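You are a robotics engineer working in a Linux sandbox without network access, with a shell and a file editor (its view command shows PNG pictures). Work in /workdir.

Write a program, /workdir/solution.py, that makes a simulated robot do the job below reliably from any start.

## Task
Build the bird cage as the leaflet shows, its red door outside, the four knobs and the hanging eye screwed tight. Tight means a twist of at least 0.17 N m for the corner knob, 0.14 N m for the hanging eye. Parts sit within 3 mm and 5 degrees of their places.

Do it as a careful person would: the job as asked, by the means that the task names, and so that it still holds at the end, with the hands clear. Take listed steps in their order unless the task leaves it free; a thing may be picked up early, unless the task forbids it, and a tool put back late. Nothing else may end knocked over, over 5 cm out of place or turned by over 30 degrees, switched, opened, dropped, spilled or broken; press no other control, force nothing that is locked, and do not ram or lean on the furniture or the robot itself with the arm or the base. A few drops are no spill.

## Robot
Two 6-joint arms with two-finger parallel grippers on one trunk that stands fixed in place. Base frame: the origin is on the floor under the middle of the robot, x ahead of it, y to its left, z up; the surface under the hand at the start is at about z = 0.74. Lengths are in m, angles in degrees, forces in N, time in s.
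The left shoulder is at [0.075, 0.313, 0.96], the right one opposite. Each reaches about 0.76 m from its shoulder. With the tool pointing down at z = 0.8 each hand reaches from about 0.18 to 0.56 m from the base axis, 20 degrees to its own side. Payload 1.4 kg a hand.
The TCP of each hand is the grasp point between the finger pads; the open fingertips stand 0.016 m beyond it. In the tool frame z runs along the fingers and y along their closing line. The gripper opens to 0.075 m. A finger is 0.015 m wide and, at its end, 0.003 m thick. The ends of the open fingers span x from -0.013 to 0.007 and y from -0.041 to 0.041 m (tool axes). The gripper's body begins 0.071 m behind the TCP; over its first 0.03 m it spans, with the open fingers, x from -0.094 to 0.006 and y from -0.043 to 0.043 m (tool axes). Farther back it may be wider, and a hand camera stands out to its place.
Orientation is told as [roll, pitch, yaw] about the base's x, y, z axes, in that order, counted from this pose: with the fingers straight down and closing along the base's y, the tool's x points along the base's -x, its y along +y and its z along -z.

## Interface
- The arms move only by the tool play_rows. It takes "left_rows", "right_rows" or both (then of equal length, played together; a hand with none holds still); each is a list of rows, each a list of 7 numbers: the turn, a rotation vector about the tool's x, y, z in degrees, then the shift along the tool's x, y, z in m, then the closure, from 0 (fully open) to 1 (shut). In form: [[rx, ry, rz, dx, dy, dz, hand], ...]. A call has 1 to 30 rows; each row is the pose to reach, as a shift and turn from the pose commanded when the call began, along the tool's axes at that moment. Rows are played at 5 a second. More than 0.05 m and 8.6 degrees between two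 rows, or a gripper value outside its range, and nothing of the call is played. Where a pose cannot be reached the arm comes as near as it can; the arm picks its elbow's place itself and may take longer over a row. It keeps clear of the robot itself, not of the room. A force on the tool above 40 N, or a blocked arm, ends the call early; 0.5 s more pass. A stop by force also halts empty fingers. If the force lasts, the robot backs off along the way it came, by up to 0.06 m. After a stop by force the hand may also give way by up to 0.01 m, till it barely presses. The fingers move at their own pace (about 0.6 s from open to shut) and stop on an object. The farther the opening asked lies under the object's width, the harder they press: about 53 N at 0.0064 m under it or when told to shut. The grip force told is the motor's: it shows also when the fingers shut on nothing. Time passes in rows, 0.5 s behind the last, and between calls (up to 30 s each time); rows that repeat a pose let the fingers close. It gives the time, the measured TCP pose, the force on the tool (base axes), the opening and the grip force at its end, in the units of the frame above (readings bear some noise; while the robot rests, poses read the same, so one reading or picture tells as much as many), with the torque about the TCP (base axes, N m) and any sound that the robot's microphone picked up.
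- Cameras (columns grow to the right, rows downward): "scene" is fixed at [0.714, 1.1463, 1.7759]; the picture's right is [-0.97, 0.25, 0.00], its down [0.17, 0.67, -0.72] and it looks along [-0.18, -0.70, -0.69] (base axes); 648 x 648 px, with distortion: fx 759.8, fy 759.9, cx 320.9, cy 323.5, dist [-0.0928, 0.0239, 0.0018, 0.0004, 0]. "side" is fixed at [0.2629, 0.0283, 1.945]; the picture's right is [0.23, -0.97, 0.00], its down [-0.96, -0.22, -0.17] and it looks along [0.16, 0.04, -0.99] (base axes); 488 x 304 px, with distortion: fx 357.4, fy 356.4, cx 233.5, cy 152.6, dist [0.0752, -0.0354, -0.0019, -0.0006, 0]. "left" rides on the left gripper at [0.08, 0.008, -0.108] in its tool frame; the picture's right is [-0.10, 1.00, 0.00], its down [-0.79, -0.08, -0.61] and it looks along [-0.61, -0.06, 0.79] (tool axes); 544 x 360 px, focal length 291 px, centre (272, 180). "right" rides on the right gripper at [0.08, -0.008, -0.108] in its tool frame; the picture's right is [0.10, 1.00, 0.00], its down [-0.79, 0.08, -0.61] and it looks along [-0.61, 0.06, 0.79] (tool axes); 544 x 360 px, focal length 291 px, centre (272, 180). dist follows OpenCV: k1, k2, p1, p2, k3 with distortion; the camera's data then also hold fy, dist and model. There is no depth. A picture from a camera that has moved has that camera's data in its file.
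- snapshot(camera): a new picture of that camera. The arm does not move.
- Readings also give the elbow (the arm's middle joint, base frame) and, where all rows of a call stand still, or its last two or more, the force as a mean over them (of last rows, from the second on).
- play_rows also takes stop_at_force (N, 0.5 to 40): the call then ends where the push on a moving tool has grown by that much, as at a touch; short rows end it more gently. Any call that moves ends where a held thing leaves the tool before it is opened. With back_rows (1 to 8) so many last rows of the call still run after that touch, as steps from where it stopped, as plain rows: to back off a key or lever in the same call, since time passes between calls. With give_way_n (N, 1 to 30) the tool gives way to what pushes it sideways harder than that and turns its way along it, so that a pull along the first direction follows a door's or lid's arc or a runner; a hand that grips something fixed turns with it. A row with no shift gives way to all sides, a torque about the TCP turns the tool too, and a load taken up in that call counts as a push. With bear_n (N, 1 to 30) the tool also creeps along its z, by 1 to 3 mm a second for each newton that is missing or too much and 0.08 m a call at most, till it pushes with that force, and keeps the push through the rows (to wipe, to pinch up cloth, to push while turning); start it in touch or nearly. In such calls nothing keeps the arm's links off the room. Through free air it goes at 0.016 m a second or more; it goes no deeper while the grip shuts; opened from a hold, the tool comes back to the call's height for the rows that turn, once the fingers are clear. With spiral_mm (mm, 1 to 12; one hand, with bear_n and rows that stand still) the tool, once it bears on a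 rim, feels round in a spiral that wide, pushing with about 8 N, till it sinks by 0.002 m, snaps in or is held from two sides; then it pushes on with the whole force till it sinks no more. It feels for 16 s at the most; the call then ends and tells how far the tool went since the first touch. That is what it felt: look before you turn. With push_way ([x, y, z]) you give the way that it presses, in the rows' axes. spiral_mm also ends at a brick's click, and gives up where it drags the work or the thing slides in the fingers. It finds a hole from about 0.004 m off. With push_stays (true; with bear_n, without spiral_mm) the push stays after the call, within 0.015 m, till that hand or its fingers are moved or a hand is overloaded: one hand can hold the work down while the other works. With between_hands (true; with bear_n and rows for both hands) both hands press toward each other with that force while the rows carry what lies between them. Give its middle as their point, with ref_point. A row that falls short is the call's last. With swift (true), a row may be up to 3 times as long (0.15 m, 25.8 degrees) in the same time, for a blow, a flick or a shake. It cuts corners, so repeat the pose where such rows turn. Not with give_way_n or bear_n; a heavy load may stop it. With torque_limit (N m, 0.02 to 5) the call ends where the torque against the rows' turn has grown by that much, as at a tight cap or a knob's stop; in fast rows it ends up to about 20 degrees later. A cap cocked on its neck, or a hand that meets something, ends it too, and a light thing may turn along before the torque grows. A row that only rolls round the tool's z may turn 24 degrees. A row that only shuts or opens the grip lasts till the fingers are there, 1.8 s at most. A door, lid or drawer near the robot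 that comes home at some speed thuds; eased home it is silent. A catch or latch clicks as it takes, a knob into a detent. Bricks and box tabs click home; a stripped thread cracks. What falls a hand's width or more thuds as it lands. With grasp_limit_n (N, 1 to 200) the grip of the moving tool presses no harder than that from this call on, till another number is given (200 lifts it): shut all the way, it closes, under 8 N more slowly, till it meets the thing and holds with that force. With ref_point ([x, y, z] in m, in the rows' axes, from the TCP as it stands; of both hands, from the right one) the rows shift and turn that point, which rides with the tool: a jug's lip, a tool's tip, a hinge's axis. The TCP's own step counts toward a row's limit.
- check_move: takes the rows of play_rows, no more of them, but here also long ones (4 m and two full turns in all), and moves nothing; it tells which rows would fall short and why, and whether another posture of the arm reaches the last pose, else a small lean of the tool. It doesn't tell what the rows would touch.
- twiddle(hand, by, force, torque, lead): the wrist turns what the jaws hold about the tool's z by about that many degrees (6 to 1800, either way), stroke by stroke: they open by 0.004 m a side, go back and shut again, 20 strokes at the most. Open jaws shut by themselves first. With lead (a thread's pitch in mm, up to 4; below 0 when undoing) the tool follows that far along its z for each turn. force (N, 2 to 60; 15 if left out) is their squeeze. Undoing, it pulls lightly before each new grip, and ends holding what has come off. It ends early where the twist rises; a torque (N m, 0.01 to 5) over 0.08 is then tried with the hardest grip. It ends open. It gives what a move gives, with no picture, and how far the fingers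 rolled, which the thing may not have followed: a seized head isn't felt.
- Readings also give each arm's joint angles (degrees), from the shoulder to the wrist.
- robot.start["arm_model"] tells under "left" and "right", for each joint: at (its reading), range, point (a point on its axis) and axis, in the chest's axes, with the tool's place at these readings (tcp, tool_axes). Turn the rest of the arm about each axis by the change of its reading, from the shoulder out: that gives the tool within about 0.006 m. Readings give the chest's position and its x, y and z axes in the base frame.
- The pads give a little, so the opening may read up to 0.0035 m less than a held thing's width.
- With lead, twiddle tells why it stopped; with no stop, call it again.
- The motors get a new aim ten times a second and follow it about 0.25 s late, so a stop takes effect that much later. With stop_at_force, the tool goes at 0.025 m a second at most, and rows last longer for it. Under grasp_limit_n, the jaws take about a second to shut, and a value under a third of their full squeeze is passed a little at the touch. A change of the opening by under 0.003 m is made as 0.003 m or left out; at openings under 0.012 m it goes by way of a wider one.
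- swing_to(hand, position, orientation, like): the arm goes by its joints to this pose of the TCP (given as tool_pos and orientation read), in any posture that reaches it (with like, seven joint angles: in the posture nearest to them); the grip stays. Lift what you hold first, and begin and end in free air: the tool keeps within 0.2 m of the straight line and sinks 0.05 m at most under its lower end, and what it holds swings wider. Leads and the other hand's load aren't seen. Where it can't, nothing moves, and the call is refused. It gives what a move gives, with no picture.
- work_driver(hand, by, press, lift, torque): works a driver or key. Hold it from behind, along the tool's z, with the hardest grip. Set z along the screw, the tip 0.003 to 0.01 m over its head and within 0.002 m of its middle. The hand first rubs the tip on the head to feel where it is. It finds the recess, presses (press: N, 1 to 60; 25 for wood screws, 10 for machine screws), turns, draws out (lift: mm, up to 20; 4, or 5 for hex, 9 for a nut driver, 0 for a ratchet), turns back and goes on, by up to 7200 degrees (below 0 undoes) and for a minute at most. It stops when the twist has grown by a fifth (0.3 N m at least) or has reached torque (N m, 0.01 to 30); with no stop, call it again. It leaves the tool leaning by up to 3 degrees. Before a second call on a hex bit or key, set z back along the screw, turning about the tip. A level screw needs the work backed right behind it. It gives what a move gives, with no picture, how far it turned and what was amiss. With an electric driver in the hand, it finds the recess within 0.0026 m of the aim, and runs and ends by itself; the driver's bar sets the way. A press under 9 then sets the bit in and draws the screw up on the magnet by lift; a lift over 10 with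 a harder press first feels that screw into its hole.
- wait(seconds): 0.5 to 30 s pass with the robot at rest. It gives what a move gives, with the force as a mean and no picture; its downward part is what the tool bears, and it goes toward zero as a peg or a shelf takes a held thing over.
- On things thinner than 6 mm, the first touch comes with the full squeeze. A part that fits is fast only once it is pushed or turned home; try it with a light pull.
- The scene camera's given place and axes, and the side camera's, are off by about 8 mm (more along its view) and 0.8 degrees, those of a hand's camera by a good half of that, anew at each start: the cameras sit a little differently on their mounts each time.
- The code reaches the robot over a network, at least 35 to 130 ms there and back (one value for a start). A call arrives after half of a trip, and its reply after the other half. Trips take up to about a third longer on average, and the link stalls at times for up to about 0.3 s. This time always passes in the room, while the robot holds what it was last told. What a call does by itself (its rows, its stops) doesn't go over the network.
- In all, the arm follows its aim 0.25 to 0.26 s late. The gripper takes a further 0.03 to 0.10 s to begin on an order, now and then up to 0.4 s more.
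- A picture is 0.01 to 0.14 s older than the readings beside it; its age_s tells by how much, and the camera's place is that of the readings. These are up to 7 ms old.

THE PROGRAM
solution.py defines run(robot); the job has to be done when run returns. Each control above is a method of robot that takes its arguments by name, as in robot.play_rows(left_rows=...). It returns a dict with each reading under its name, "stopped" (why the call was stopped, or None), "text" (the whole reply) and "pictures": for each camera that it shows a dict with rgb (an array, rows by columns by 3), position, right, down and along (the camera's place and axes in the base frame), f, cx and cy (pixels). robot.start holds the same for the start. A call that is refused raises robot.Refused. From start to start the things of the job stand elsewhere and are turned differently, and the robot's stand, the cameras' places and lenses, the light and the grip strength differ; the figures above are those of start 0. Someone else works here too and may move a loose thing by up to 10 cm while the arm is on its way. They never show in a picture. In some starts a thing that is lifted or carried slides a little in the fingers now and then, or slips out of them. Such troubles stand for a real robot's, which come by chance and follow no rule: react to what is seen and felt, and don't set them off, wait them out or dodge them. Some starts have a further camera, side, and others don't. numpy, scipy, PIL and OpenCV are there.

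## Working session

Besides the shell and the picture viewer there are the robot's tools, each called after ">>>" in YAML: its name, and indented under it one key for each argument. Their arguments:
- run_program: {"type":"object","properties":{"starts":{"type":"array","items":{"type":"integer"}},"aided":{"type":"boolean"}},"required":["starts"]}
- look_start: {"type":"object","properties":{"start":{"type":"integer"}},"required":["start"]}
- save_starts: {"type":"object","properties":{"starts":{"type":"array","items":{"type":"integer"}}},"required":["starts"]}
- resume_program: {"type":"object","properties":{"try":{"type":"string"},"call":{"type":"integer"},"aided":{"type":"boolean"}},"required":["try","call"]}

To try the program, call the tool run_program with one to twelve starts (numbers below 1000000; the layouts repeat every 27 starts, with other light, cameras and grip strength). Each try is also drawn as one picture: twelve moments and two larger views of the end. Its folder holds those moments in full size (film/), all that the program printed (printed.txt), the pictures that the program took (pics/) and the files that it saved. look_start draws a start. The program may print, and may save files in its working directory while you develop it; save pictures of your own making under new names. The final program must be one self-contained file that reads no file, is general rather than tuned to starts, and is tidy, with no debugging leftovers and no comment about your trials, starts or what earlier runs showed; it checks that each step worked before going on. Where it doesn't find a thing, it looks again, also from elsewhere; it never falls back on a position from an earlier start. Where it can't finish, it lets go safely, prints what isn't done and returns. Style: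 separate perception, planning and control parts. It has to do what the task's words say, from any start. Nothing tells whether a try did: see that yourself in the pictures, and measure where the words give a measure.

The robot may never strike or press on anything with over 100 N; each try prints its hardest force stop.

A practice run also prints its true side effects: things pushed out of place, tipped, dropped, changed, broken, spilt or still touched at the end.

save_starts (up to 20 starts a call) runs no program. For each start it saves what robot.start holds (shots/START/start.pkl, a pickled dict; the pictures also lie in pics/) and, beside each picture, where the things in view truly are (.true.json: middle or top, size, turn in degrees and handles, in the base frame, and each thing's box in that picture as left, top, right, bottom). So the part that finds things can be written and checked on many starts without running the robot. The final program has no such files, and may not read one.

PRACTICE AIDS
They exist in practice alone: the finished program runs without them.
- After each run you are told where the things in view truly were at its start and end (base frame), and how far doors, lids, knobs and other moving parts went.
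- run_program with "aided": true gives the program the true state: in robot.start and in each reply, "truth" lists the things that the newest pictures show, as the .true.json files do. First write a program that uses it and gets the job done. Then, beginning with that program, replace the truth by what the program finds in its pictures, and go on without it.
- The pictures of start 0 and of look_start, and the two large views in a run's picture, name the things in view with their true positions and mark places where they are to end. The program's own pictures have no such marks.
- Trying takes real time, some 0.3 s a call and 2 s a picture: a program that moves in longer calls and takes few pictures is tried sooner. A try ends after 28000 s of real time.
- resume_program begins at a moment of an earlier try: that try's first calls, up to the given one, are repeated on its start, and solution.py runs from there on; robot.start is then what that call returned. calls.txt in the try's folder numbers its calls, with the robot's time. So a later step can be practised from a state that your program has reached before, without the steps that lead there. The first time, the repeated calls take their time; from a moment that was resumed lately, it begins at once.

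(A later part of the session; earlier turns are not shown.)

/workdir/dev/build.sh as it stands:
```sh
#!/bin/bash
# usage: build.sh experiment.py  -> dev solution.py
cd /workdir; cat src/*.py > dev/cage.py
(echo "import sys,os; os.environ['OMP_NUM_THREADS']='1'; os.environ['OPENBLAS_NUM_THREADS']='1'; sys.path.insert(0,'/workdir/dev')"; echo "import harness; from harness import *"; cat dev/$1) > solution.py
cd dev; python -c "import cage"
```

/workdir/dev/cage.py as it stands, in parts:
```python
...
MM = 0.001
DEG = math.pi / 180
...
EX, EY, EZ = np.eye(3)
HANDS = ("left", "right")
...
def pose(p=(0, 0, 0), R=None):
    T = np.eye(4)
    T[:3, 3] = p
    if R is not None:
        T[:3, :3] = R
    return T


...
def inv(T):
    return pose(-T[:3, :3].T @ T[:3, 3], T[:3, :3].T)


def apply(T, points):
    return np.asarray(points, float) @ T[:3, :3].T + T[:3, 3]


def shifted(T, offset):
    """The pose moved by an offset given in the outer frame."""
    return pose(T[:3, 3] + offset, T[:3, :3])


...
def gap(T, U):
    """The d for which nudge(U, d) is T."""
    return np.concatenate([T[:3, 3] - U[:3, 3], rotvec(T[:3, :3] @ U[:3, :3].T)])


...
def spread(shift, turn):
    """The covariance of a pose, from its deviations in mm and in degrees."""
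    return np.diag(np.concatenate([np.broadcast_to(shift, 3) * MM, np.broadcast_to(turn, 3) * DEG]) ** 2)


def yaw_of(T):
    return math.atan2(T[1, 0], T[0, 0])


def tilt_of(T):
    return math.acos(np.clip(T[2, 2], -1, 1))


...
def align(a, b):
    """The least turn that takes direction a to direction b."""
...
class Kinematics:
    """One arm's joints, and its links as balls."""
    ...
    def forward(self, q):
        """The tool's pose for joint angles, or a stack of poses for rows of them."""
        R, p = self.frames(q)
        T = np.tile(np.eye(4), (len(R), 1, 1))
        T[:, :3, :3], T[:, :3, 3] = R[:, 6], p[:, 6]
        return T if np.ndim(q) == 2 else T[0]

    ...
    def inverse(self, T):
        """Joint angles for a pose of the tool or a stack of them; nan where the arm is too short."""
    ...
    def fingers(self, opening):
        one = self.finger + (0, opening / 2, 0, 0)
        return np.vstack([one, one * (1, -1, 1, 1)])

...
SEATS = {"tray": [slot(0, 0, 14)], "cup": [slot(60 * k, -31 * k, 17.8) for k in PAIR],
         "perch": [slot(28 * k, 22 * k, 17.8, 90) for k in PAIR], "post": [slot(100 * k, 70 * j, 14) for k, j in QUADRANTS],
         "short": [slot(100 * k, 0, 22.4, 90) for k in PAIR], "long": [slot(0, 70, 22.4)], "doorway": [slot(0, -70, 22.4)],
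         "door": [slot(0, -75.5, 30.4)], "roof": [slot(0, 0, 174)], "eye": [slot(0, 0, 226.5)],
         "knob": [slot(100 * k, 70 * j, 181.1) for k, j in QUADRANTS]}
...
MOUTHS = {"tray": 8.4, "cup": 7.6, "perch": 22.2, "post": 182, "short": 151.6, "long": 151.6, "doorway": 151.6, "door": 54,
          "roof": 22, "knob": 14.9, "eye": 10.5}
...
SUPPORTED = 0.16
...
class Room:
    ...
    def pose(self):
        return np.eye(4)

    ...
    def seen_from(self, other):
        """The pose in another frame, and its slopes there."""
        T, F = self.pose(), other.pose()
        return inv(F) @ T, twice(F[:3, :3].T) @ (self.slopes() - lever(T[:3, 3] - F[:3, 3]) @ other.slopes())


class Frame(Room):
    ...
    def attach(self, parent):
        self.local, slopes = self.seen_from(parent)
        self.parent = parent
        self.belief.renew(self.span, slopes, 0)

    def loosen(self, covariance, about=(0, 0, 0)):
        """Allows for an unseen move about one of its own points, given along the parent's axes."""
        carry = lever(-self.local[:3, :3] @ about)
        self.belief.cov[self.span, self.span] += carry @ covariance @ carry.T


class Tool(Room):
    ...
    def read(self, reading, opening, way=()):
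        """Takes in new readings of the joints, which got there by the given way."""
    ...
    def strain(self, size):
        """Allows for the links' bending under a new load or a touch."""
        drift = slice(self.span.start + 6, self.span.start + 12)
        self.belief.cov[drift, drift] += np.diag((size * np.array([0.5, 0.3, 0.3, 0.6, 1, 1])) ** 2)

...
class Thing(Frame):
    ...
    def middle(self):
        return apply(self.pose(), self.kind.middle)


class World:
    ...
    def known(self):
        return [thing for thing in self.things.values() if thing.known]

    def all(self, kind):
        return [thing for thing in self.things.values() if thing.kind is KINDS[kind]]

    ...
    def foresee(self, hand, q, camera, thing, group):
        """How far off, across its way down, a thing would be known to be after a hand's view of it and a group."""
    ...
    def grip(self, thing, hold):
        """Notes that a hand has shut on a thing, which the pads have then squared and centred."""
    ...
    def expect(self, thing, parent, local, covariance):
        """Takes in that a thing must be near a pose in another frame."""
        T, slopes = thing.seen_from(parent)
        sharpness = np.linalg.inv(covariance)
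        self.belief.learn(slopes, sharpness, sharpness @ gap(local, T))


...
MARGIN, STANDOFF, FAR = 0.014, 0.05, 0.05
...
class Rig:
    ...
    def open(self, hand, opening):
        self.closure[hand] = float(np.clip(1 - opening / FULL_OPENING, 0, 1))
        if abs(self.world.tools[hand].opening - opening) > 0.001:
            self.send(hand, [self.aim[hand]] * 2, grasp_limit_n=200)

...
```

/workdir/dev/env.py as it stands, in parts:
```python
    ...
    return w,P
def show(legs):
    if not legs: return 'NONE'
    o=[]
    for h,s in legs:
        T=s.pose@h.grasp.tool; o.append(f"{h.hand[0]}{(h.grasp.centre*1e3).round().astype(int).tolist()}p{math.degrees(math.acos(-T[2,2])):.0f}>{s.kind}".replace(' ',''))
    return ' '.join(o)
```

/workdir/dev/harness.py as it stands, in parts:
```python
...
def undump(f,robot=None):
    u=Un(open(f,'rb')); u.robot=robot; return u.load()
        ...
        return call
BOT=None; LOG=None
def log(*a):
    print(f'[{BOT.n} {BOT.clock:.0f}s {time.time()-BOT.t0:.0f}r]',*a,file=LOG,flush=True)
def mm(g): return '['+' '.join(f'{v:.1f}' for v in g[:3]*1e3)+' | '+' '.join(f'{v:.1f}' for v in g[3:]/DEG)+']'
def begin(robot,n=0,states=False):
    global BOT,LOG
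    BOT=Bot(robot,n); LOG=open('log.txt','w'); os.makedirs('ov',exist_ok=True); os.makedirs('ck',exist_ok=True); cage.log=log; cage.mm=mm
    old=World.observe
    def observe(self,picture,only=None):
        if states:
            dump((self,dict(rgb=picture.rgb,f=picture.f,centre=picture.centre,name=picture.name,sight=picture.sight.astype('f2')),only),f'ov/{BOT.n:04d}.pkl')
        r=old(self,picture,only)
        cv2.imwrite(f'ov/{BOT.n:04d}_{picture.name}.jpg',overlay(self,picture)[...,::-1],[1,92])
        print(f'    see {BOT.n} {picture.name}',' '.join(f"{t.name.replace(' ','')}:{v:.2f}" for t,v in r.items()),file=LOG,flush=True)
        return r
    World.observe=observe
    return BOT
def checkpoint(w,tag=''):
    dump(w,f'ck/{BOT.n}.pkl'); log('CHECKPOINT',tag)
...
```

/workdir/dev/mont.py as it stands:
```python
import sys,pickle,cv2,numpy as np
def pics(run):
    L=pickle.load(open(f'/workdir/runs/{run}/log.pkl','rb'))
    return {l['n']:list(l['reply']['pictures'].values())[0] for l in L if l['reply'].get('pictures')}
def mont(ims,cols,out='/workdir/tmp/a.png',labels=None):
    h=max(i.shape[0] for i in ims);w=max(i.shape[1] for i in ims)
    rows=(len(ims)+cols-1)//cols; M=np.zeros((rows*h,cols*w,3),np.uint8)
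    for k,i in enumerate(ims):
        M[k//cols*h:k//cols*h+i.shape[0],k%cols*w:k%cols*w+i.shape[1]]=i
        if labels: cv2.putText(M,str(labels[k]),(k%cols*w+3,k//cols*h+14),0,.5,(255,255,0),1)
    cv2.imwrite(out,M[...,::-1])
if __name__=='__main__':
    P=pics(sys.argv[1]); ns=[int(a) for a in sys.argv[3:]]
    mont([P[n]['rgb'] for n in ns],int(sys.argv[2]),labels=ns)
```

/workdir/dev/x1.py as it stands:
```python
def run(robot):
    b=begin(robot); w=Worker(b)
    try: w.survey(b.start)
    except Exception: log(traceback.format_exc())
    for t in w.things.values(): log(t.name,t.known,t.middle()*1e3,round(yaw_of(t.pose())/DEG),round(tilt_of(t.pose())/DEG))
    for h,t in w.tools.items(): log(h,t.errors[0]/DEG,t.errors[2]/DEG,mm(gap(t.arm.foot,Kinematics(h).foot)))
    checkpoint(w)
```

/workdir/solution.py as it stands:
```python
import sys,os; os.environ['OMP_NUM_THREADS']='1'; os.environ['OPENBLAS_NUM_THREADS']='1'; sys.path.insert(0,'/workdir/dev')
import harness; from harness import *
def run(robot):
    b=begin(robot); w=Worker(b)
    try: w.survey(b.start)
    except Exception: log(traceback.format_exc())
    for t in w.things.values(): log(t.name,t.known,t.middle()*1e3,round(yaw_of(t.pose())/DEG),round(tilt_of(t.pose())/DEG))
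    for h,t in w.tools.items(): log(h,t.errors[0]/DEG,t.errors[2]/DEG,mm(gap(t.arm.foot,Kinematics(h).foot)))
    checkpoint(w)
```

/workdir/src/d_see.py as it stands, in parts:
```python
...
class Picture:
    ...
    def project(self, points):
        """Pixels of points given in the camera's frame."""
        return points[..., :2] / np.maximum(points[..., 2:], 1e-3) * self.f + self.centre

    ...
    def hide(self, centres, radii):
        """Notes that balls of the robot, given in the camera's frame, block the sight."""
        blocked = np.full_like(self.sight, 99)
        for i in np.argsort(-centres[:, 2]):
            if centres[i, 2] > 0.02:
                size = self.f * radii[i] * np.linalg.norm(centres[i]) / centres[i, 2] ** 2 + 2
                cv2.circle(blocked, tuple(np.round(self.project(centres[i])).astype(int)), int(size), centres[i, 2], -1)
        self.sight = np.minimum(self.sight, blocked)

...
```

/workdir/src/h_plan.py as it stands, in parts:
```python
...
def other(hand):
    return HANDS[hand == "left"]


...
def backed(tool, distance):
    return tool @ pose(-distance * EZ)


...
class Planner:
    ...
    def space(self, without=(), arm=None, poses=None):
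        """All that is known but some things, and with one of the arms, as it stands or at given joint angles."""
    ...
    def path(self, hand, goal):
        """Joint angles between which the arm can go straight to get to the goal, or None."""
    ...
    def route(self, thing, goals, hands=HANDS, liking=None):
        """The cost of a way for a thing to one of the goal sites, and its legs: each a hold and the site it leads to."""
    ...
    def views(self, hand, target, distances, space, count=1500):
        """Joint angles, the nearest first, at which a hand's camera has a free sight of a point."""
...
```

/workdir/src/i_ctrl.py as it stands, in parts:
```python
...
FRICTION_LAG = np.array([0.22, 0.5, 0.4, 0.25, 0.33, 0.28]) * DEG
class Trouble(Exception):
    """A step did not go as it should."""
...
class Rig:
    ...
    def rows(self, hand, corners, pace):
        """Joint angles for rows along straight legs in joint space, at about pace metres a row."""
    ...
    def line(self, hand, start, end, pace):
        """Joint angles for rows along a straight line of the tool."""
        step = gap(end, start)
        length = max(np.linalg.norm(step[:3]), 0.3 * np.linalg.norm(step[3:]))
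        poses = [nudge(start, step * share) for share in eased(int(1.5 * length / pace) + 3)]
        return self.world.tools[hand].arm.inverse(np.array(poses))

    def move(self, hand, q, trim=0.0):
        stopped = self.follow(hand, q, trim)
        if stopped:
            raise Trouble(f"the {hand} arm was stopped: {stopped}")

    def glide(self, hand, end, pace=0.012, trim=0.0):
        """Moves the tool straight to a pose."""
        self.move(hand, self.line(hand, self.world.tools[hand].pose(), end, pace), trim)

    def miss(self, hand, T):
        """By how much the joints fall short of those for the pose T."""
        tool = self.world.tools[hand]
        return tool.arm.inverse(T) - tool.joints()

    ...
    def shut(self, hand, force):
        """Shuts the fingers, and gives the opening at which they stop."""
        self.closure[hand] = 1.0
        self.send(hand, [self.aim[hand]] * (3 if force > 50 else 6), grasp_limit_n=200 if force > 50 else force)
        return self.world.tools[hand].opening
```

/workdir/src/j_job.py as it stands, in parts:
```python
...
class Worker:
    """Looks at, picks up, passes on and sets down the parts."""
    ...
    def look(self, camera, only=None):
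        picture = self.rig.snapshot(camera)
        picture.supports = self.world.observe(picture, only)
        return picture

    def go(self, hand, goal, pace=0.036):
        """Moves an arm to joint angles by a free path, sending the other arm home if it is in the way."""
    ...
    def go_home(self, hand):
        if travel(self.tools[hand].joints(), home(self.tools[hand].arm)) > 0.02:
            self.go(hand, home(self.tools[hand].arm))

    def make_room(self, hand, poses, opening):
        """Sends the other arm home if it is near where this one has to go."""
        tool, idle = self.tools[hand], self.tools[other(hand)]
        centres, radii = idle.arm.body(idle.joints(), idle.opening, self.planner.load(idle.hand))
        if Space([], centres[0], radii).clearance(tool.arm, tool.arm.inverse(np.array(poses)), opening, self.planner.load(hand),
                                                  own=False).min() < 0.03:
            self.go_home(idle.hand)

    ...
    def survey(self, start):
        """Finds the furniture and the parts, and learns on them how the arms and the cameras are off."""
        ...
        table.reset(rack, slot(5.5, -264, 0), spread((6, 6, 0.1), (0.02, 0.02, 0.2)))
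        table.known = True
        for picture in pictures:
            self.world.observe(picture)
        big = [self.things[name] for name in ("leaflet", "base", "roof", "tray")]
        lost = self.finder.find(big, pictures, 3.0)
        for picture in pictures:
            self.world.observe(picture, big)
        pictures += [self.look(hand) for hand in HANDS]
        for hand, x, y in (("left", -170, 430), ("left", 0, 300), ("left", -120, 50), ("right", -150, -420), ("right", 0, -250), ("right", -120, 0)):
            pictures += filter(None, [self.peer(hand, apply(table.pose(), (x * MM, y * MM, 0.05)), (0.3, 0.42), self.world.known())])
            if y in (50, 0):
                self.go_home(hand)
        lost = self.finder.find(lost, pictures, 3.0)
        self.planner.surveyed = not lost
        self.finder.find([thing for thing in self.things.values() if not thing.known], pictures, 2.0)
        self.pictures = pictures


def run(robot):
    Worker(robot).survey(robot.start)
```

>>> run_program:
  starts: [1,12]

```text
start 1: the program ran to its end; ended at 12 s after 8 calls; force stops 0; side effects: none; picture: runs/011_start1/film.png
truly, at the start (base frame, m): cage base middle [0.571, 0.163, 0.838], turned 8.0 degrees; cage floor insert middle [0.392, -0.127, 0.753], turned -89.0 degrees; short cage panel middle [0.45, 0.38, 0.823], turned -90.0 degrees; short cage panel middle [0.51, 0.38, 0.823], turned -90.0 degrees; doorway cage panel middle [0.565, 0.38, 0.823], turned -90.0 degrees; long cage panel middle [0.63, 0.38, 0.823], turned -90.0 degrees; cage door middle [0.338, 0.601, 0.745], turned -67.0 degrees; corner post middle [0.38, 0.465, 0.828], turned -90.0 degrees; corner post middle [0.38, 0.408, 0.828], turned -90.0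 degrees; corner post middle [0.38, 0.351, 0.828], turned -90.0 degrees; corner post middle [0.38, 0.294, 0.828], turned -90.0 degrees; perch middle [0.43, 0.528, 0.787], turned -90.0 degrees; seed cup middle [0.424, -0.267, 0.755], turned 47.0 degrees; perch middle [0.51, 0.528, 0.787], turned -90.0 degrees; seed cup middle [0.572, -0.37, 0.755], turned -11.0 degrees; cage roof middle [0.579, -0.153, 0.771], turned -84.0 degrees
truly, at the end (base frame, m): cage base middle [0.571, 0.163, 0.838], turned 8.0 degrees; cage floor insert middle [0.392, -0.127, 0.753], turned -89.0 degrees; short cage panel middle [0.45, 0.38, 0.823], turned -90.0 degrees; short cage panel middle [0.51, 0.38, 0.823], turned -90.0 degrees; doorway cage panel middle [0.565, 0.38, 0.823], turned -90.0 degrees; long cage panel middle [0.63, 0.38, 0.823], turned -90.0 degrees; cage door middle [0.338, 0.601, 0.745], turned -67.0 degrees; corner post middle [0.38, 0.465, 0.828], turned -90.0 degrees; corner post middle [0.38, 0.408, 0.828], turned -90.0 degrees; corner post middle [0.38, 0.351, 0.828], turned -90.0 degrees; corner post middle [0.38, 0.294, 0.828], turned -90.0 degrees; perch middle [0.43, 0.528, 0.787], turned -90.0 degrees; seed cup middle [0.424, -0.267, 0.755], turned 47.0 degrees; perch middle [0.51, 0.528, 0.787], turned -90.0 degrees; seed cup middle [0.572, -0.37, 0.755], turned -11.0 degrees; cage roof middle [0.579, -0.153, 0.771], turned -84.0 degrees

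start 12: the program ran to its end; ended at 13 s after 8 calls; force stops 0; side effects: none; picture: runs/011_start12/film.png
truly, at the start (base frame, m): cage base middle [0.512, 0.052, 0.838], turned 167.0 degrees; cage floor insert middle [0.317, -0.303, 0.753], turned -80.0 degrees; short cage panel middle [0.4, 0.33, 0.823], turned -90.0 degrees; short cage panel middle [0.46, 0.33, 0.823], turned -90.0 degrees; doorway cage panel middle [0.515, 0.33, 0.823], turned -90.0 degrees; long cage panel middle [0.58, 0.33, 0.823], turned -90.0 degrees; cage door middle [0.378, 0.211, 0.75], turned 161.0 degrees; corner post middle [0.33, 0.415, 0.828], turned -90.0 degrees; corner post middle [0.33, 0.358, 0.828], turned -90.0 degrees; corner post middle [0.33, 0.301, 0.828], turned -90.0 degrees; corner post middle [0.33, 0.244, 0.828], turned -90.0 degrees; perch middle [0.38, 0.478, 0.787], turned -90.0 degrees; seed cup middle [0.497, -0.413, 0.755], turned 175.0 degrees; perch middle [0.46, 0.478, 0.787], turned -90.0 degrees; seed cup middle [0.443, -0.418, 0.755], turned -24.0 degrees; cage roof middle [0.542, -0.224, 0.771], turned -76.0 degrees
truly, at the end (base frame, m): cage base middle [0.512, 0.052, 0.838], turned 167.0 degrees; cage floor insert middle [0.317, -0.303, 0.753], turned -80.0 degrees; short cage panel middle [0.4, 0.33, 0.823], turned -90.0 degrees; short cage panel middle [0.46, 0.33, 0.823], turned -90.0 degrees; doorway cage panel middle [0.515, 0.33, 0.823], turned -90.0 degrees; long cage panel middle [0.58, 0.33, 0.823], turned -90.0 degrees; cage door middle [0.378, 0.211, 0.75], turned 161.0 degrees; corner post middle [0.33, 0.415, 0.828], turned -90.0 degrees; corner post middle [0.33, 0.358, 0.828], turned -90.0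 degrees; corner post middle [0.33, 0.301, 0.828], turned -90.0 degrees; corner post middle [0.33, 0.244, 0.828], turned -90.0 degrees; perch middle [0.38, 0.478, 0.787], turned -90.0 degrees; seed cup middle [0.497, -0.413, 0.755], turned 175.0 degrees; perch middle [0.46, 0.478, 0.787], turned -90.0 degrees; seed cup middle [0.443, -0.418, 0.755], turned -24.0 degrees; cage roof middle [0.542, -0.224, 0.771], turned -76.0 degrees
```

```bash
cd /workdir; head -30 runs/011_start1/log.txt | cut -c1-260
```

```text
    see 6 scene long:0.44 rack:0.65 doorway:0.25 short2:0.38 short1:0.42 post4:0.41 post3:0.42 post2:0.46 post1:0.55 perch2:0.32 perch1:0.24 table:0.59
    see 6 side long:0.46 short2:0.36 short1:0.38 doorway:0.27 table:0.44 rack:0.48 post2:0.26 post1:0.32 post3:0.24 perch2:0.29 perch1:0.29 post4:0.31
    see 6 scene leaflet:0.54 base:0.54 roof:0.59 tray:0.55
    see 6 side base:0.36 roof:0.48 tray:0.44 leaflet:0.74
    see 7 left 
    see 8 right 
[8 8s 18r] table True [623.84 120.74 727.45] -1 0
[8 8s 18r] leaflet True [810.08 106.05 872.72] -9 0
[8 8s 18r] rack True [491.76 424.28 764.09] -1 0
[8 8s 18r] base True [561.3  168.82 838.01] 7 0
[8 8s 18r] tray True [ 378.36 -120.74  752.97] -89 0
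[8 8s 18r] cup 1 True [ 556.15 -365.13  755.  ] -132 0
[8 8s 18r] cup 2 True [ 408.83 -259.39  755.  ] -126 0
[8 8s 18r] perch 1 True [423.89 535.57 787.66] -90 0
[8 8s 18r] perch 2 True [503.17 534.53 787.61] -91 0
[8 8s 18r] post 1 True [370.65 302.04 828.13] 0 0
[8 8s 18r] post 2 True [371.42 358.98 828.15] 0 0
[8 8s 18r] post 3 True [371.88 415.66 828.15] 0 0
[8 8s 18r] post 4 True [372.16 472.64 828.17] -1 0
[8 8s 18r] short 1 True [441.78 386.9  823.6 ] -91 0
[8 8s 18r] short 2 True [501.72 386.3  823.56] -91 0
[8 8s 18r] long True [621.79 384.78 823.52] -91 0
[8 8s 18r] doorway True [556.84 385.67 823.56] -90 0
[8 8s 18r] door True [332.17 609.38 744.35] -67 69
[8 8s 18r] roof True [ 565.13 -148.23  771.5 ] -85 0
[8 8s 18r] knob 1 True [379.01  84.01 751.  ] -107 90
[8 8s 18r] knob 2 True [639.05  15.86 751.  ] -103 90
[8 8s 18r] knob 3 True [371.94 192.47 754.5 ] 2 0
[8 8s 18r] knob 4 False [ 0.   0.  14.5] 0 0
[8 8s 18r] eye False [ 0.    0.   21.08] 0 0
```

```bash
cd /workdir; python - <<'E'
p='src/j_job.py'; s=open(p).read()
s=s.replace("""        pictures += [self.look(hand) for hand in HANDS]
""","""        self.planner.surveyed = not lost
""").replace("(0.3, 0.42), self.world.known()","(0.28, 0.4), self.world.known()")
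open(p,'w').write(s)
E
cd dev; cat > t.py <<'E'
from env import *
w=undump('../runs/011_start1/ck/8.pkl')
table=w.things['table']
for hand, x, y in (("left", -170, 430), ("left", 0, 300), ("left", -120, 50), ("right", -150, -420), ("right", 0, -250), ("right", -120, 0)):
    pt=apply(table.pose(), (x * MM, y * MM, 0.05))
    t=time.time(); q,c=w.planner.views(hand,pt,(.28,.4),w.planner.space(arm=other(hand))); print(hand,pt,len(q),(c[:80,2,2]<-.6).sum(),(c[:,2,2]<-.6).sum(),time.time()-t)
E
python t.py
```

```text
left [0.46 0.55 0.79] 131 80 131 0.024966716766357422
left [0.63 0.42 0.79] 43 43 43 0.014368057250976562
left [0.5  0.17 0.79] 87 80 87 0.023478984832763672
right [ 0.47 -0.3   0.79] 116 80 116 0.018695354461669922
right [ 0.62 -0.13  0.79] 57 57 57 0.009383916854858398
right [0.5  0.12 0.79] 68 68 68 0.010564565658569336
```

```bash
cd /workdir/dev; ./build.sh x1.py
```

```text
(no output)
```

>>> run_program:
  starts: [1]

```text
start 1: the program ran to its end; ended at 53 s after 23 calls; force stops 0; side effects: none; picture: runs/012_start1/film.png
truly, at the start (base frame, m): cage base middle [0.571, 0.163, 0.838], turned 8.0 degrees; cage floor insert middle [0.392, -0.127, 0.753], turned -89.0 degrees; short cage panel middle [0.45, 0.38, 0.823], turned -90.0 degrees; short cage panel middle [0.51, 0.38, 0.823], turned -90.0 degrees; doorway cage panel middle [0.565, 0.38, 0.823], turned -90.0 degrees; long cage panel middle [0.63, 0.38, 0.823], turned -90.0 degrees; cage door middle [0.338, 0.601, 0.745], turned -67.0 degrees; corner post middle [0.38, 0.465, 0.828], turned -90.0 degrees; corner post middle [0.38, 0.408, 0.828], turned -90.0 degrees; corner post middle [0.38, 0.351, 0.828], turned -90.0 degrees; corner post middle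 [0.38, 0.294, 0.828], turned -90.0 degrees; perch middle [0.43, 0.528, 0.787], turned -90.0 degrees; seed cup middle [0.424, -0.267, 0.755], turned 47.0 degrees; perch middle [0.51, 0.528, 0.787], turned -90.0 degrees; seed cup middle [0.572, -0.37, 0.755], turned -11.0 degrees; cage roof middle [0.579, -0.153, 0.771], turned -84.0 degrees
truly, at the end (base frame, m): cage base middle [0.571, 0.163, 0.838], turned 8.0 degrees; cage floor insert middle [0.392, -0.127, 0.753], turned -89.0 degrees; short cage panel middle [0.45, 0.38, 0.823], turned -90.0 degrees; short cage panel middle [0.51, 0.38, 0.823], turned -90.0 degrees; doorway cage panel middle [0.565, 0.38, 0.823], turned -90.0 degrees; long cage panel middle [0.63, 0.38, 0.823], turned -90.0 degrees; cage door middle [0.338, 0.601, 0.745], turned -67.0 degrees; corner post middle [0.38, 0.465, 0.828], turned -90.0 degrees; corner post middle [0.38, 0.408, 0.828], turned -90.0 degrees; corner post middle [0.38, 0.351, 0.828], turned -90.0 degrees; corner post middle [0.38, 0.294, 0.828], turned -90.0 degrees; perch middle [0.43, 0.528, 0.787], turned -90.0 degrees; seed cup middle [0.424, -0.267, 0.755], turned 47.0 degrees; perch middle [0.51, 0.528, 0.787], turned -90.0 degrees; seed cup middle [0.572, -0.37, 0.755], turned -11.0 degrees; cage roof middle [0.579, -0.153, 0.771], turned -84.0 degrees
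```

```bash
cd /workdir; cat runs/012_start1/log.txt | cut -c1-260; ls runs/012_start1/ov
```

```text
    see 6 scene long:0.44 rack:0.64 doorway:0.26 short2:0.38 short1:0.42 post4:0.41 post3:0.42 post2:0.45 post1:0.54 perch2:0.32 perch1:0.24 table:0.59
    see 6 side long:0.46 short2:0.36 short1:0.38 doorway:0.27 table:0.44 rack:0.48 post2:0.26 post1:0.33 post3:0.24 perch2:0.29 perch1:0.29 post4:0.31
    see 6 scene leaflet:0.54 base:0.52 roof:0.59 tray:0.55
    see 6 side base:0.34 roof:0.49 tray:0.44 leaflet:0.74
    see 9 left table:0.87 rack:0.67 short2:0.33 perch2:0.33 perch1:0.27 short1:0.36 post4:0.34 post3:0.42 post2:0.49
    see 11 left doorway:0.30 short2:0.36 long:0.66 short1:0.30 post2:0.36 post1:0.27 perch2:0.29 perch1:0.18 base:0.31 rack:0.55 table:0.65 post3:0.42 leaflet:0.53
    see 13 left 
    see 17 right 
    see 19 right 
    see 21 right 
[23 53s 34r] table True [626.21 118.34 727.44] -1 0
[23 53s 34r] leaflet True [813.02 103.2  872.73] -9 0
[23 53s 34r] rack True [494.41 421.68 764.07] -1 0
[23 53s 34r] base True [563.6  166.15 838.02] -173 0
[23 53s 34r] tray True [ 380.82 -123.3   752.97] -89 0
[23 53s 34r] cup 1 True [ 411.48 -262.67  755.  ] -150 0
[23 53s 34r] cup 2 True [ 558.35 -367.4   755.  ] -138 0
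[23 53s 34r] perch 1 True [426.17 532.96 787.64] -90 0
[23 53s 34r] perch 2 True [505.91 532.02 787.6 ] -90 0
[23 53s 34r] post 1 True [373.29 299.21 828.09] -1 0
[23 53s 34r] post 2 True [373.99 356.11 828.11] 0 0
[23 53s 34r] post 3 True [374.45 413.02 828.13] -1 0
[23 53s 34r] post 4 True [374.92 470.11 828.14] 0 0
[23 53s 34r] short 1 True [444.36 384.2  823.58] -91 0
[23 53s 34r] short 2 True [504.46 383.45 823.55] -91 0
[23 53s 34r] long True [624.51 382.11 823.5 ] -91 0
[23 53s 34r] doorway True [559.55 382.9  823.53] -91 0
[23 53s 34r] door True [334.78 606.88 744.35] -67 69
[23 53s 34r] roof True [ 567.6  -150.85  771.5 ] -85 0
[23 53s 34r] knob 1 True [381.53  81.43 751.  ] -107 90
[23 53s 34r] knob 2 True [641.55  13.24 751.  ] -103 90
[23 53s 34r] knob 3 False [ 0.   0.  14.5] 0 0
[23 53s 34r] knob 4 False [ 0.   0.  14.5] 0 0
[23 53s 34r] eye False [ 0.    0.   21.08] 0 0
[23 53s 34r] left [ 0.02  0.39  0.09  5.16 -1.1   1.02] [0.   0.06 0.15 0.38 1.63 0.  ] [18.0 7.3 -0.3 | -0.1 -0.8 0.0]
[23 53s 34r] right [-0.  0.  0.  0.  0.  0.] [ 0.    0.05  0.1   0.35  1.7  -0.  ] [0.0 0.0 0.0 | 0.1 -0.9 0.0]
[23 53s 34r] CHECKPOINT 
0006_scene.jpg
0006_side.jpg
0009_left.jpg
0011_left.jpg
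0013_left.jpg
0017_right.jpg
0019_right.jpg
0021_right.jpg
```

```bash
cd /workdir/dev; cat mont.py; cat > ov.py <<'E'
import sys,glob,cv2,numpy as np
# usage: ov.py run n1 n2 ... [cCOLS] [sSCALE]
run=glob.glob(f'/workdir/runs/{sys.argv[1]}*')[0]; cols=2; sc=1; ims=[]
for a in sys.argv[2:]:
    if a[0]=='c': cols=int(a[1:]); continue
    if a[0]=='s': sc=float(a[1:]); continue
    crop=None
    if ':' in a: a,c=a.split(':'); crop=[int(v) for v in c.split(',')]
    raw=a[0]=='r'; a=a.lstrip('r')
    for f in sorted(glob.glob(f'{run}/ov/{int(a):04d}_*'+('.png' if raw else '.jpg'))):
        im=cv2.imread(f)
        if crop: im=im[crop[1]:crop[3],crop[0]:crop[2]]
        elif im.shape[0]==360: im=im[:290]
        im=cv2.resize(im,None,fx=sc,fy=sc,interpolation=cv2.INTER_CUBIC); cv2.putText(im,f.split('/')[-1][:-4],(3,12),0,.45,(0,0,255),1); ims.append(im)
h=max(i.shape[0] for i in ims); w=max(i.shape[1] for i in ims); cols=min(cols,len(ims)); rows=-(-len(ims)//cols)
o=np.zeros((rows*h,cols*w,3),'uint8')
for k,i in enumerate(ims): o[k//cols*h:k//cols*h+i.shape[0],k%cols*w:k%cols*w+i.shape[1]]=i
cv2.imwrite('/workdir/tmp/a.png',o)
E
python ov.py 012 9 11 13 17 19 21
```

```text
import sys,pickle,cv2,numpy as np
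def pics(run):
    L=pickle.load(open(f'/workdir/runs/{run}/log.pkl','rb'))
    return {l['n']:list(l['reply']['pictures'].values())[0] for l in L if l['reply'].get('pictures')}
def mont(ims,cols,out='/workdir/tmp/a.png',labels=None):
    h=max(i.shape[0] for i in ims);w=max(i.shape[1] for i in ims)
    rows=(len(ims)+cols-1)//cols; M=np.zeros((rows*h,cols*w,3),np.uint8)
    for k,i in enumerate(ims):
        M[k//cols*h:k//cols*h+i.shape[0],k%cols*w:k%cols*w+i.shape[1]]=i
        if labels: cv2.putText(M,str(labels[k]),(k%cols*w+3,k//cols*h+14),0,.5,(255,255,0),1)
    cv2.imwrite(out,M[...,::-1])
if __name__=='__main__':
    P=pics(sys.argv[1]); ns=[int(a) for a in sys.argv[3:]]
    mont([P[n]['rgb'] for n in ns],int(sys.argv[2]),labels=ns)
```

View /workdir/tmp/a.png

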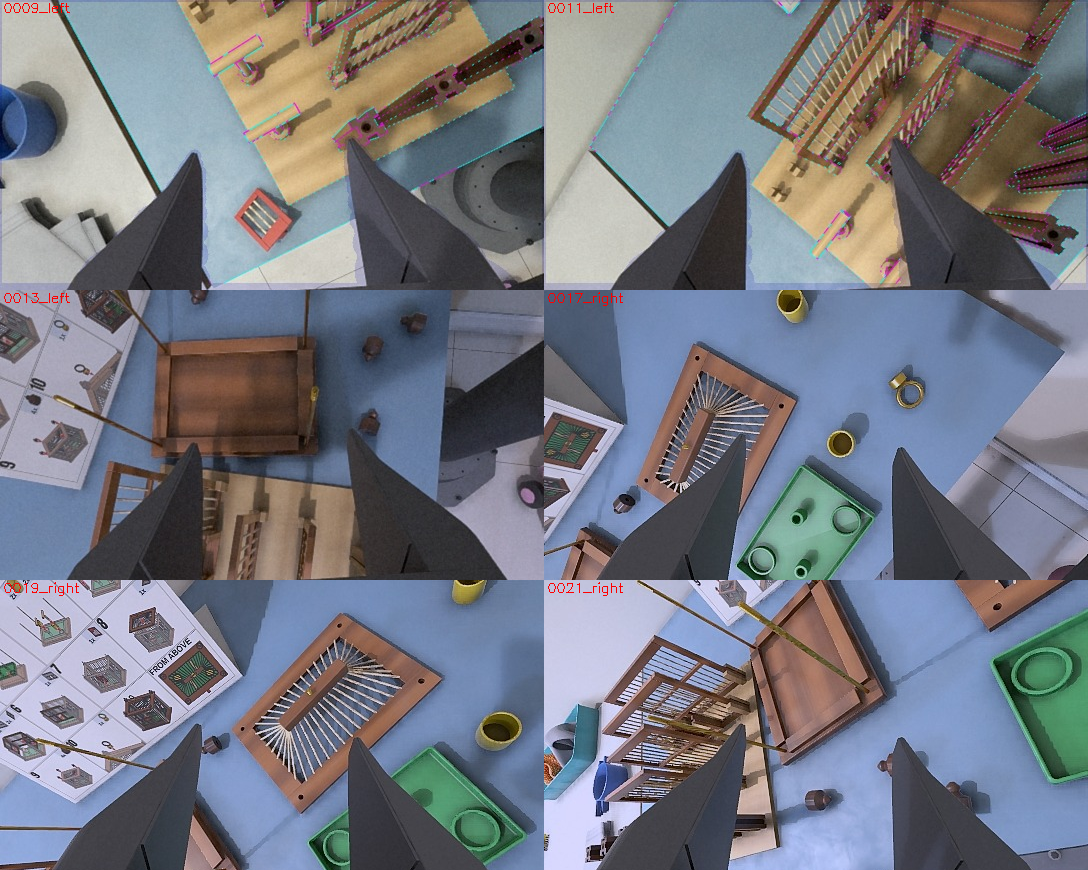

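```bash
cd /workdir; python - <<'E'
p='src/d_see.py'; s=open(p).read()
s=s.replace("""        for i in np.argsort(-centres[:, 2]):
            if centres[i, 2] > 0.02:
                size = self.f * radii[i] * np.linalg.norm(centres[i]) / centres[i, 2] ** 2 + 2
                cv2.circle(blocked, tuple(np.round(self.project(centres[i])).astype(int)), int(size), centres[i, 2], -1)
""","""        distances, angles = np.linalg.norm(centres, axis=1), np.arange(12) * math.pi / 6
        for i in np.argsort(-distances):
            if centres[i, 2] > 0.4 * distances[i]:
                size = 1.04 * radii[i] + 1.5 * distances[i] / self.f
                rim = centres[i] + size * np.column_stack([np.cos(angles), np.sin(angles)]) @ align(EZ, centres[i]).T[:2]
                cv2.fillConvexPoly(blocked, np.round(self.project(rim)).clip(-3000, 3000).astype(np.int32), centres[i, 2])
""")
open(p,'w').write(s)
p='dev/harness.py'; s=open(p).read()
s=s.replace("""        print(f'    see""","""        if RAW: cv2.imwrite(f'ov/{BOT.n:04d}_{picture.name}.png',picture.rgb[...,::-1])
        print(f'    see""").replace("BOT=None;","RAW=True; BOT=None;")
open(p,'w').write(s)
E
ls runs/012_start1/pics | head -30; du -sh runs; df -h /workdir | tail -1
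```

```text
000_left.json
000_left.png
000_right.json
000_right.png
000_scene.json
000_scene.png
000_side.json
000_side.png
006_scene.json
006_scene.png
007_side.json
007_side.png
011_left.json
011_left.png
013_left.json
013_left.png
016_left.json
016_left.png
022_right.json
022_right.png
024_right.json
024_right.png
027_right.json
027_right.png
556M	runs
/dev/vda        252G  2.6G   79G   4% /
```

```bash
cd /workdir; python - <<'E'
p='src/i_ctrl.py'; s=open(p).read()
s=s.replace('''    def miss(self, hand, T):''','''    def swoop(self, hand, top, hover, end, trim):
        """Comes straight from one pose through a second to a third, each joint moving, so that its lag repeats."""
        arm = self.world.tools[hand].arm
        q, stroke = self.line(hand, top, end, 0.006), arm.inverse(hover) - arm.inverse(top)
        way = np.where(stroke > -0.3 * DEG, 1, -1)
        share = np.linalg.norm(arm.forward(q)[:, :3, 3] - top[:3, 3], axis=1) / np.linalg.norm(gap(hover, top)[:3])
        q -= np.outer(np.maximum(1 - share / 0.8, 0), way * np.maximum(2.2 * FRICTION_LAG + 0.2 * DEG - way * stroke, 0))
        back = self.line(hand, self.world.tools[hand].pose(), arm.forward(q[0]), 0.014)
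        self.move(hand, np.vstack([back, q[:1], q]), trim)

    def miss(self, hand, T):''')
open(p,'w').write(s)

p='src/j_job.py'; s=open(p).read()
s=s.replace('''

def run(robot):''','''
    def confirm(self, camera, thing):
        """Looks at a thing, which someone may have moved, and tells whether it is still about there."""
        if thing.parent is self.world.room:
            thing.loosen(spread((2.5, 2.5, 0), (0, 0, 1.5)), thing.kind.middle)
        return self.look(camera).supports.get(thing, 0) > SUPPORTED

    def pick(self, thing, hold):
        """Goes to a thing by sight and shuts a hand on it."""
        hand, grasp = hold
        tool = self.tools[hand]

        def goal(back):
            return backed(thing.pose() @ grasp.tool, back)

        if not isinstance(thing.parent, Tool):
            self.make_room(hand, [goal(STANDOFF), goal(0), shifted(goal(0), 0.1 * EZ)], grasp.opening)
        self.rig.open(hand, grasp.opening)
        self.go(hand, tool.arm.inverse(goal(STANDOFF)))
        for back in (0.024, 0):
            if not self.confirm(hand, thing):
                log("NOT CONFIRMED", thing.name)
            log("pick", thing.name, mm(gap(inv(thing.pose()) @ tool.pose(), backed(grasp.tool, STANDOFF if back else 0.024))))
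            self.rig.glide(hand, goal(back))
        log("at", mm(gap(inv(thing.pose()) @ tool.pose(), grasp.tool)))
        opening = self.rig.shut(hand, grasp.force)
        log("opening", opening, grasp.width)
        if not -0.0045 < opening - grasp.width < 0.003:
            raise Trouble(f"the {hand} hand missed the {thing.name}")
        self.world.grip(thing, hold)

    def check_hold(self, thing):
        """Looks how a thing now sits in the fingers."""
        hand = thing.parent.hand
        if self.tools[hand].opening < thing.grasp.width - 0.0045:
            raise Trouble(f"the {thing.name} slipped out")
        before = thing.local
        thing.loosen(spread((0.7, 0.1, 0.7), (0.3, 1.5, 0.3) if thing.grasp.flat else 1.5), thing.grasp.centre)
        support = self.look(hand).supports.get(thing)
        log("hold", thing.name, support, mm(gap(thing.local, before)), mm(gap(thing.local, inv(thing.grasp.tool))))

    def let_go(self, hand, grasp):
        self.rig.open(hand, grasp.opening)
        self.tools[hand].strain(0.2 * DEG)
        self.rig.glide(hand, backed(self.tools[hand].pose(), STANDOFF), 0.02)

    def carry(self, thing, T):
        """Takes a held thing to a pose by a free path."""
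        tool = thing.parent
        self.go(tool.hand, tool.arm.inverse(T @ inv(thing.local)))
        self.check_hold(thing)

    def set_down(self, thing, T):
        """Lowers a held thing onto the table and leaves it there."""
        hand = thing.parent.hand
        self.rig.glide(hand, shifted(T, -0.0015 * EZ) @ inv(thing.local))
        thing.attach(self.world.room)
        thing.loosen(spread((1.5, 1.5, 3), 3), thing.grasp.centre)
        self.world.expect(thing, self.world.room, T, spread((50, 50, 0.1), (0.05, 0.05, 30)))
        self.let_go(hand, thing.grasp)

    def bring(self, thing, goals, hands=HANDS, liking=None):
        """Brings a thing over one of the goal sites, changing the hold as needed; gives that site."""
        cost, legs = self.planner.route(thing, goals, hands, liking)
        log("route", thing.name, round(cost, 1), show(legs))
        if legs is None:
            raise Trouble(f"no way to bring the {thing.name} to its place")
        for hold, site in legs:
            if not isinstance(thing.parent, Tool):
                lift = self.planner.site(thing, thing.pose()).lift
                self.pick(thing, hold)
                self.rig.glide(hold.hand, shifted(self.tools[hold.hand].pose(), lift * EZ))
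                self.check_hold(thing)
            elif thing.parent.hand != hold.hand:
                giver, grasp = thing.parent.hand, thing.grasp
                self.pick(thing, hold)
                self.let_go(giver, grasp)
                self.go_home(giver)
            self.carry(thing, shifted(site.pose, site.lift * EZ))
            if site.kind == "table":
                self.set_down(thing, site.pose)
        return site

    def watch(self, thing, group, poses):
        """Sends the free hand to where its camera best shows a held thing and what it goes into."""
        hand, idle = thing.parent.hand, other(thing.parent.hand)
        space = self.planner.space(arm=hand, poses=self.tools[hand].arm.inverse(np.array(poses)))
        target = apply(thing.pose(), (0, 0, 0))
        q, cameras = self.planner.views(idle, target, (0.14, 0.2 + 1.5 * thing.kind.radius), space, 4000)
        chosen = self.world.rng.permutation(len(q))[:24]
        doubts = [self.world.foresee(idle, q[i], cameras[i], thing, group) for i in chosen]
        log("views", len(q), np.sort(doubts)[:8] * 1000)
        for i in chosen[np.argsort(doubts)[:3]]:
            corners = self.planner.path(idle, q[i])
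            if corners is not None:
                self.rig.move(idle, self.rig.rows(idle, corners, 0.036))
                return [idle]
        return []

    def insert(self, thing, local):
        """Lowers a held part into its seat on the base."""
        base, tool = self.things["base"], thing.parent
        hand, mouth = tool.hand, MOUTHS[thing.name.split()[0]] * MM

        def goal(height):
            return base.pose() @ pose(height * EZ) @ local @ inv(thing.local)

        def offset():
            return gap(inv(base.pose()) @ thing.pose(), local)

        def look():
            for camera in cameras:
                self.look(camera)
                log(camera, mm(offset()), mm(np.sqrt(np.diag(thing.seen_from(base)[1] @ self.world.belief.cov @ thing.seen_from(base)[1].T))))

        self.rig.glide(hand, goal(mouth + 0.012))
        group = [base] + [one for one in self.world.known() if one.fitted]
        cameras = [hand] + self.watch(thing, group, [goal(height) for height in np.linspace(0, mouth + 0.03, 5)])
        look()
        trim = np.zeros(6)
        for attempt in range(12):
            self.rig.swoop(hand, goal(mouth + 0.028), goal(mouth + 0.004), goal(mouth + 0.004), trim)
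            miss = self.rig.miss(hand, goal(mouth + 0.004))
            log("hover", mm(offset()), miss / DEG)
            trim += miss / (1.3 + attempt / 2)
            look()
            self.rig.swoop(hand, goal(mouth + 0.028), goal(mouth + 0.004), goal(mouth - 0.006), trim)
            log("down", mm(offset()), mouth, self.rig.reply[f"{hand}_contact_force"])
            tool.strain(0.4 * DEG)
            thing.loosen(spread(0.5, 1), thing.grasp.centre)
            look()
            if offset()[2] < mouth - 0.003:
                break
            tool.strain(0.4 * DEG)
            thing.loosen(spread(0.5, 1), thing.grasp.centre)
        else:
            raise Trouble(f"the {thing.name} does not go in")
        self.rig.glide(hand, goal(-0.002), 0.008, trim)
        log("bottom", mm(offset()), self.rig.reply[f"{hand}_contact_force"])
        tool.strain(0.4 * DEG)
        thing.loosen(spread(0.5, 1), thing.grasp.centre)
        look()
        thing.attach(base)
        thing.loosen(spread((1, 1, 2), 1.5))
        self.let_go(hand, thing.grasp)
        look()
        thing.fitted = True


def run(robot):''')
open(p,'w').write(s)
p='dev/env.py'; s=open(p).read(); i=s.index('def show'); sh=s[i:]; open(p,'w').write(s[:i])
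p='dev/harness.py'; s=open(p).read(); s=s.replace("cage.mm=mm","cage.mm=mm; cage.show=show")+sh; open(p,'w').write(s)
E
cat > dev/x2.py <<'E'
def place(w,name,kind=None):
    t=w.things[name]; base=w.things['base']; kind=name.split()[0]
    taken=[o.local for o in w.world.all(kind) if o.fitted]
    locs=[s@tw for s in SEATS[kind] if all(np.linalg.norm(s[:3,3]-u[:3,3])>.02 for u in taken) for tw in t.kind.twins[::max(1,len(t.kind.twins)//4)]]
    goals=[w.planner.site(t,base.pose()@l) for l in locs]
    site=w.bring(t,goals)
    w.insert(t,locs[[g is site for g in goals].index(True)])
    checkpoint(w,name)
def run(robot):
    b=begin(robot); w=Worker(b)
    try:
        w.survey(b.start); del w.pictures
        for t in w.things.values():
            if t.parent is w.world.room: log(t.name,t.known,t.middle()*1e3,round(yaw_of(t.pose())/DEG),round(tilt_of(t.pose())/DEG))
        for h,t in w.tools.items(): log(h,t.errors[0]/DEG,t.errors[2]/DEG,mm(gap(t.arm.foot,Kinematics(h).foot)))
        checkpoint(w)
        for n in ('tray','cup 1','perch 1','post 1'): place(w,n)
    except Exception: log(traceback.format_exc())
E
cd dev; ./build.sh x2.py
```

```text
(no output)
```

>>> run_program:
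  starts: [12]

```text
start 12: the program ran to its end; ended at 83 s after 31 calls; force stops 0; side effects: none; picture: runs/013_start12/film.png
truly, at the start (base frame, m): cage base middle [0.512, 0.052, 0.838], turned 167.0 degrees; cage floor insert middle [0.317, -0.303, 0.753], turned -80.0 degrees; short cage panel middle [0.4, 0.33, 0.823], turned -90.0 degrees; short cage panel middle [0.46, 0.33, 0.823], turned -90.0 degrees; doorway cage panel middle [0.515, 0.33, 0.823], turned -90.0 degrees; long cage panel middle [0.58, 0.33, 0.823], turned -90.0 degrees; cage door middle [0.378, 0.211, 0.75], turned 161.0 degrees; corner post middle [0.33, 0.415, 0.828], turned -90.0 degrees; corner post middle [0.33, 0.358, 0.828], turned -90.0 degrees; corner post middle [0.33, 0.301, 0.828], turned -90.0 degrees; corner post middle [0.33, 0.244, 0.828], turned -90.0 degrees; perch middle [0.38, 0.478, 0.787], turned -90.0 degrees; seed cup middle [0.497, -0.413, 0.755], turned 175.0 degrees; perch middle [0.46, 0.478, 0.787], turned -90.0 degrees; seed cup middle [0.443, -0.418, 0.755], turned -24.0 degrees; cage roof middle [0.542, -0.224, 0.771], turned -76.0 degrees
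truly, at the end (base frame, m): cage base middle [0.512, 0.052, 0.838], turned 167.0 degrees; cage floor insert middle [0.376, -0.287, 0.753], turned -80.0 degrees; short cage panel middle [0.4, 0.33, 0.823], turned -90.0 degrees; short cage panel middle [0.46, 0.33, 0.823], turned -90.0 degrees; doorway cage panel middle [0.515, 0.33, 0.823], turned -90.0 degrees; long cage panel middle [0.58, 0.33, 0.823], turned -90.0 degrees; cage door middle [0.378, 0.211, 0.75], turned 161.0 degrees; corner post middle [0.33, 0.415, 0.828], turned -90.0 degrees; corner post middle [0.33, 0.358, 0.828], turned -90.0 degrees; corner post middle [0.33, 0.301, 0.828], turned -90.0 degrees; corner post middle [0.33, 0.244, 0.828], turned -90.0 degrees; perch middle [0.38, 0.478, 0.787], turned -90.0 degrees; seed cup middle [0.497, -0.413, 0.755], turned 175.0 degrees; perch middle [0.46, 0.478, 0.787], turned -90.0 degrees; seed cup middle [0.443, -0.418, 0.755], turned -24.0 degrees; cage roof middle [0.542, -0.224, 0.771], turned -76.0 degrees
```

```bash
cd /workdir; cat runs/013_start12/log.txt | cut -c1-200
```

```text
    see 6 scene short2:0.23 rack:0.31 short1:0.17 long:0.24 doorway:0.23 post2:0.22 post1:0.27 post3:0.25 post4:0.28 perch1:0.38 perch2:0.40 table:0.77
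    see 6 side doorway:0.43 long:0.54 table:0.42 short2:0.50 rack:0.47 post2:0.33 post1:0.29 short1:0.43
    see 6 scene base:0.33 roof:0.43 leaflet:0.46 tray:0.52
    see 6 side leaflet:0.74 base:0.39 roof:0.46 tray:0.33
    see 9 left table:0.85 rack:0.67 short1:0.41 perch2:0.33 perch1:0.30 short2:0.20 post4:0.35 post3:0.38 post2:0.37
    see 11 left post1:0.23 doorway:0.31 base:0.32 long:0.55 short2:0.39 rack:0.43 short1:0.20 table:0.62 post2:0.32 perch2:0.30 perch1:0.14 post3:0.52
    see 13 left base:0.51 leaflet:0.56 table:0.76 short2:0.41 short1:0.26 rack:0.43 post2:0.13 post1:0.20 long:0.58
    see 17 right tray:0.52 leaflet:0.55 roof:0.48 table:0.81 base:0.73
    see 19 right roof:0.39 leaflet:0.63 tray:0.34 base:0.55
    see 21 right base:0.40 rack:0.28 short2:0.29 doorway:0.25 short1:0.30 perch2:0.37 perch1:0.36 post4:0.56 roof:0.48 long:0.53 table:0.81 tray:0.27 post3:0.32 post2:0.11
[23 54s 39r] leaflet True [780.92  24.1  872.73] -3 0
[23 54s 39r] rack True [447.62 368.78 764.02] 0 0
[23 54s 39r] base True [508.45  52.68 838.04] 167 0
[23 54s 39r] tray True [ 311.46 -302.97  752.98] -80 0
[23 54s 39r] cup 1 True [ 493.23 -411.59  755.  ] 153 0
[23 54s 39r] cup 2 True [ 439.44 -416.45  755.  ] -1 0
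[23 54s 39r] door True [373.74 210.43 744.35] 160 69
[23 54s 39r] roof True [ 537.   -224.43  771.49] 104 0
[23 54s 39r] knob 1 True [278.1  215.97 751.  ] 140 90
[23 54s 39r] knob 2 True [652.96 218.44 751.  ] 105 90
[23 54s 39r] knob 3 True [329.48  50.4  751.  ] 1 90
[23 54s 39r] knob 4 True [262.96 367.18 751.  ] 11 90
[23 54s 39r] eye True [328.3  -63.73 747.74] -170 101
[23 54s 39r] left [ 0.7   0.5  -0.17  0.2   1.59  0.65] [0.   0.03 0.06 0.34 1.61 0.  ] [-0.6 -1.7 0.1 | -0.2 -0.5 -0.0]
[23 54s 39r] right [0.3  0.39 0.32 1.89 0.75 2.19] [ 0.    0.02  0.11  0.41  1.63 -0.  ] [8.7 -0.1 -0.3 | 0.2 -0.7 0.0]
[23 54s 39r] CHECKPOINT 
[23 54s 40r] route tray 0.5 l[-28,-22,19]p45>seat
    see 27 left tray:0.08 table:0.72 cup1:0.70 cup2:0.62
[27 78s 46r] NOT CONFIRMED tray
[27 78s 46r] pick tray [3.7 1.0 3.1 | 0.3 -0.3 0.1]
    see 29 left table:0.66 cup2:0.57 cup1:0.71 tray:0.09
[29 80s 47r] NOT CONFIRMED tray
[29 80s 47r] pick tray [-0.5 0.9 3.1 | 0.2 -0.2 0.2]
[30 82s 47r] at [1.2 0.4 4.9 | 0.3 -0.4 -0.1]
[31 83s 48r] opening 0.0 0.0185
[31 83s 48r] Traceback (most recent call last):
  File "solution.py", line 19, in run
    for n in ('tray','cup 1','perch 1','post 1'): place(w,n)
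                                                  ~~~~~^^^^^
  File "solution.py", line 8, in place
    site=w.bring(t,goals)
  File "/workdir/dev/cage.py", line 2107, in bring
    self.pick(thing, hold)
    ~~~~~~~~~^^^^^^^^^^^^^
  File "/workdir/dev/cage.py", line 2065, in pick
    raise Trouble(f"the {hand} hand missed the {thing.name}")
cage.Trouble: the left hand missed the tray
```

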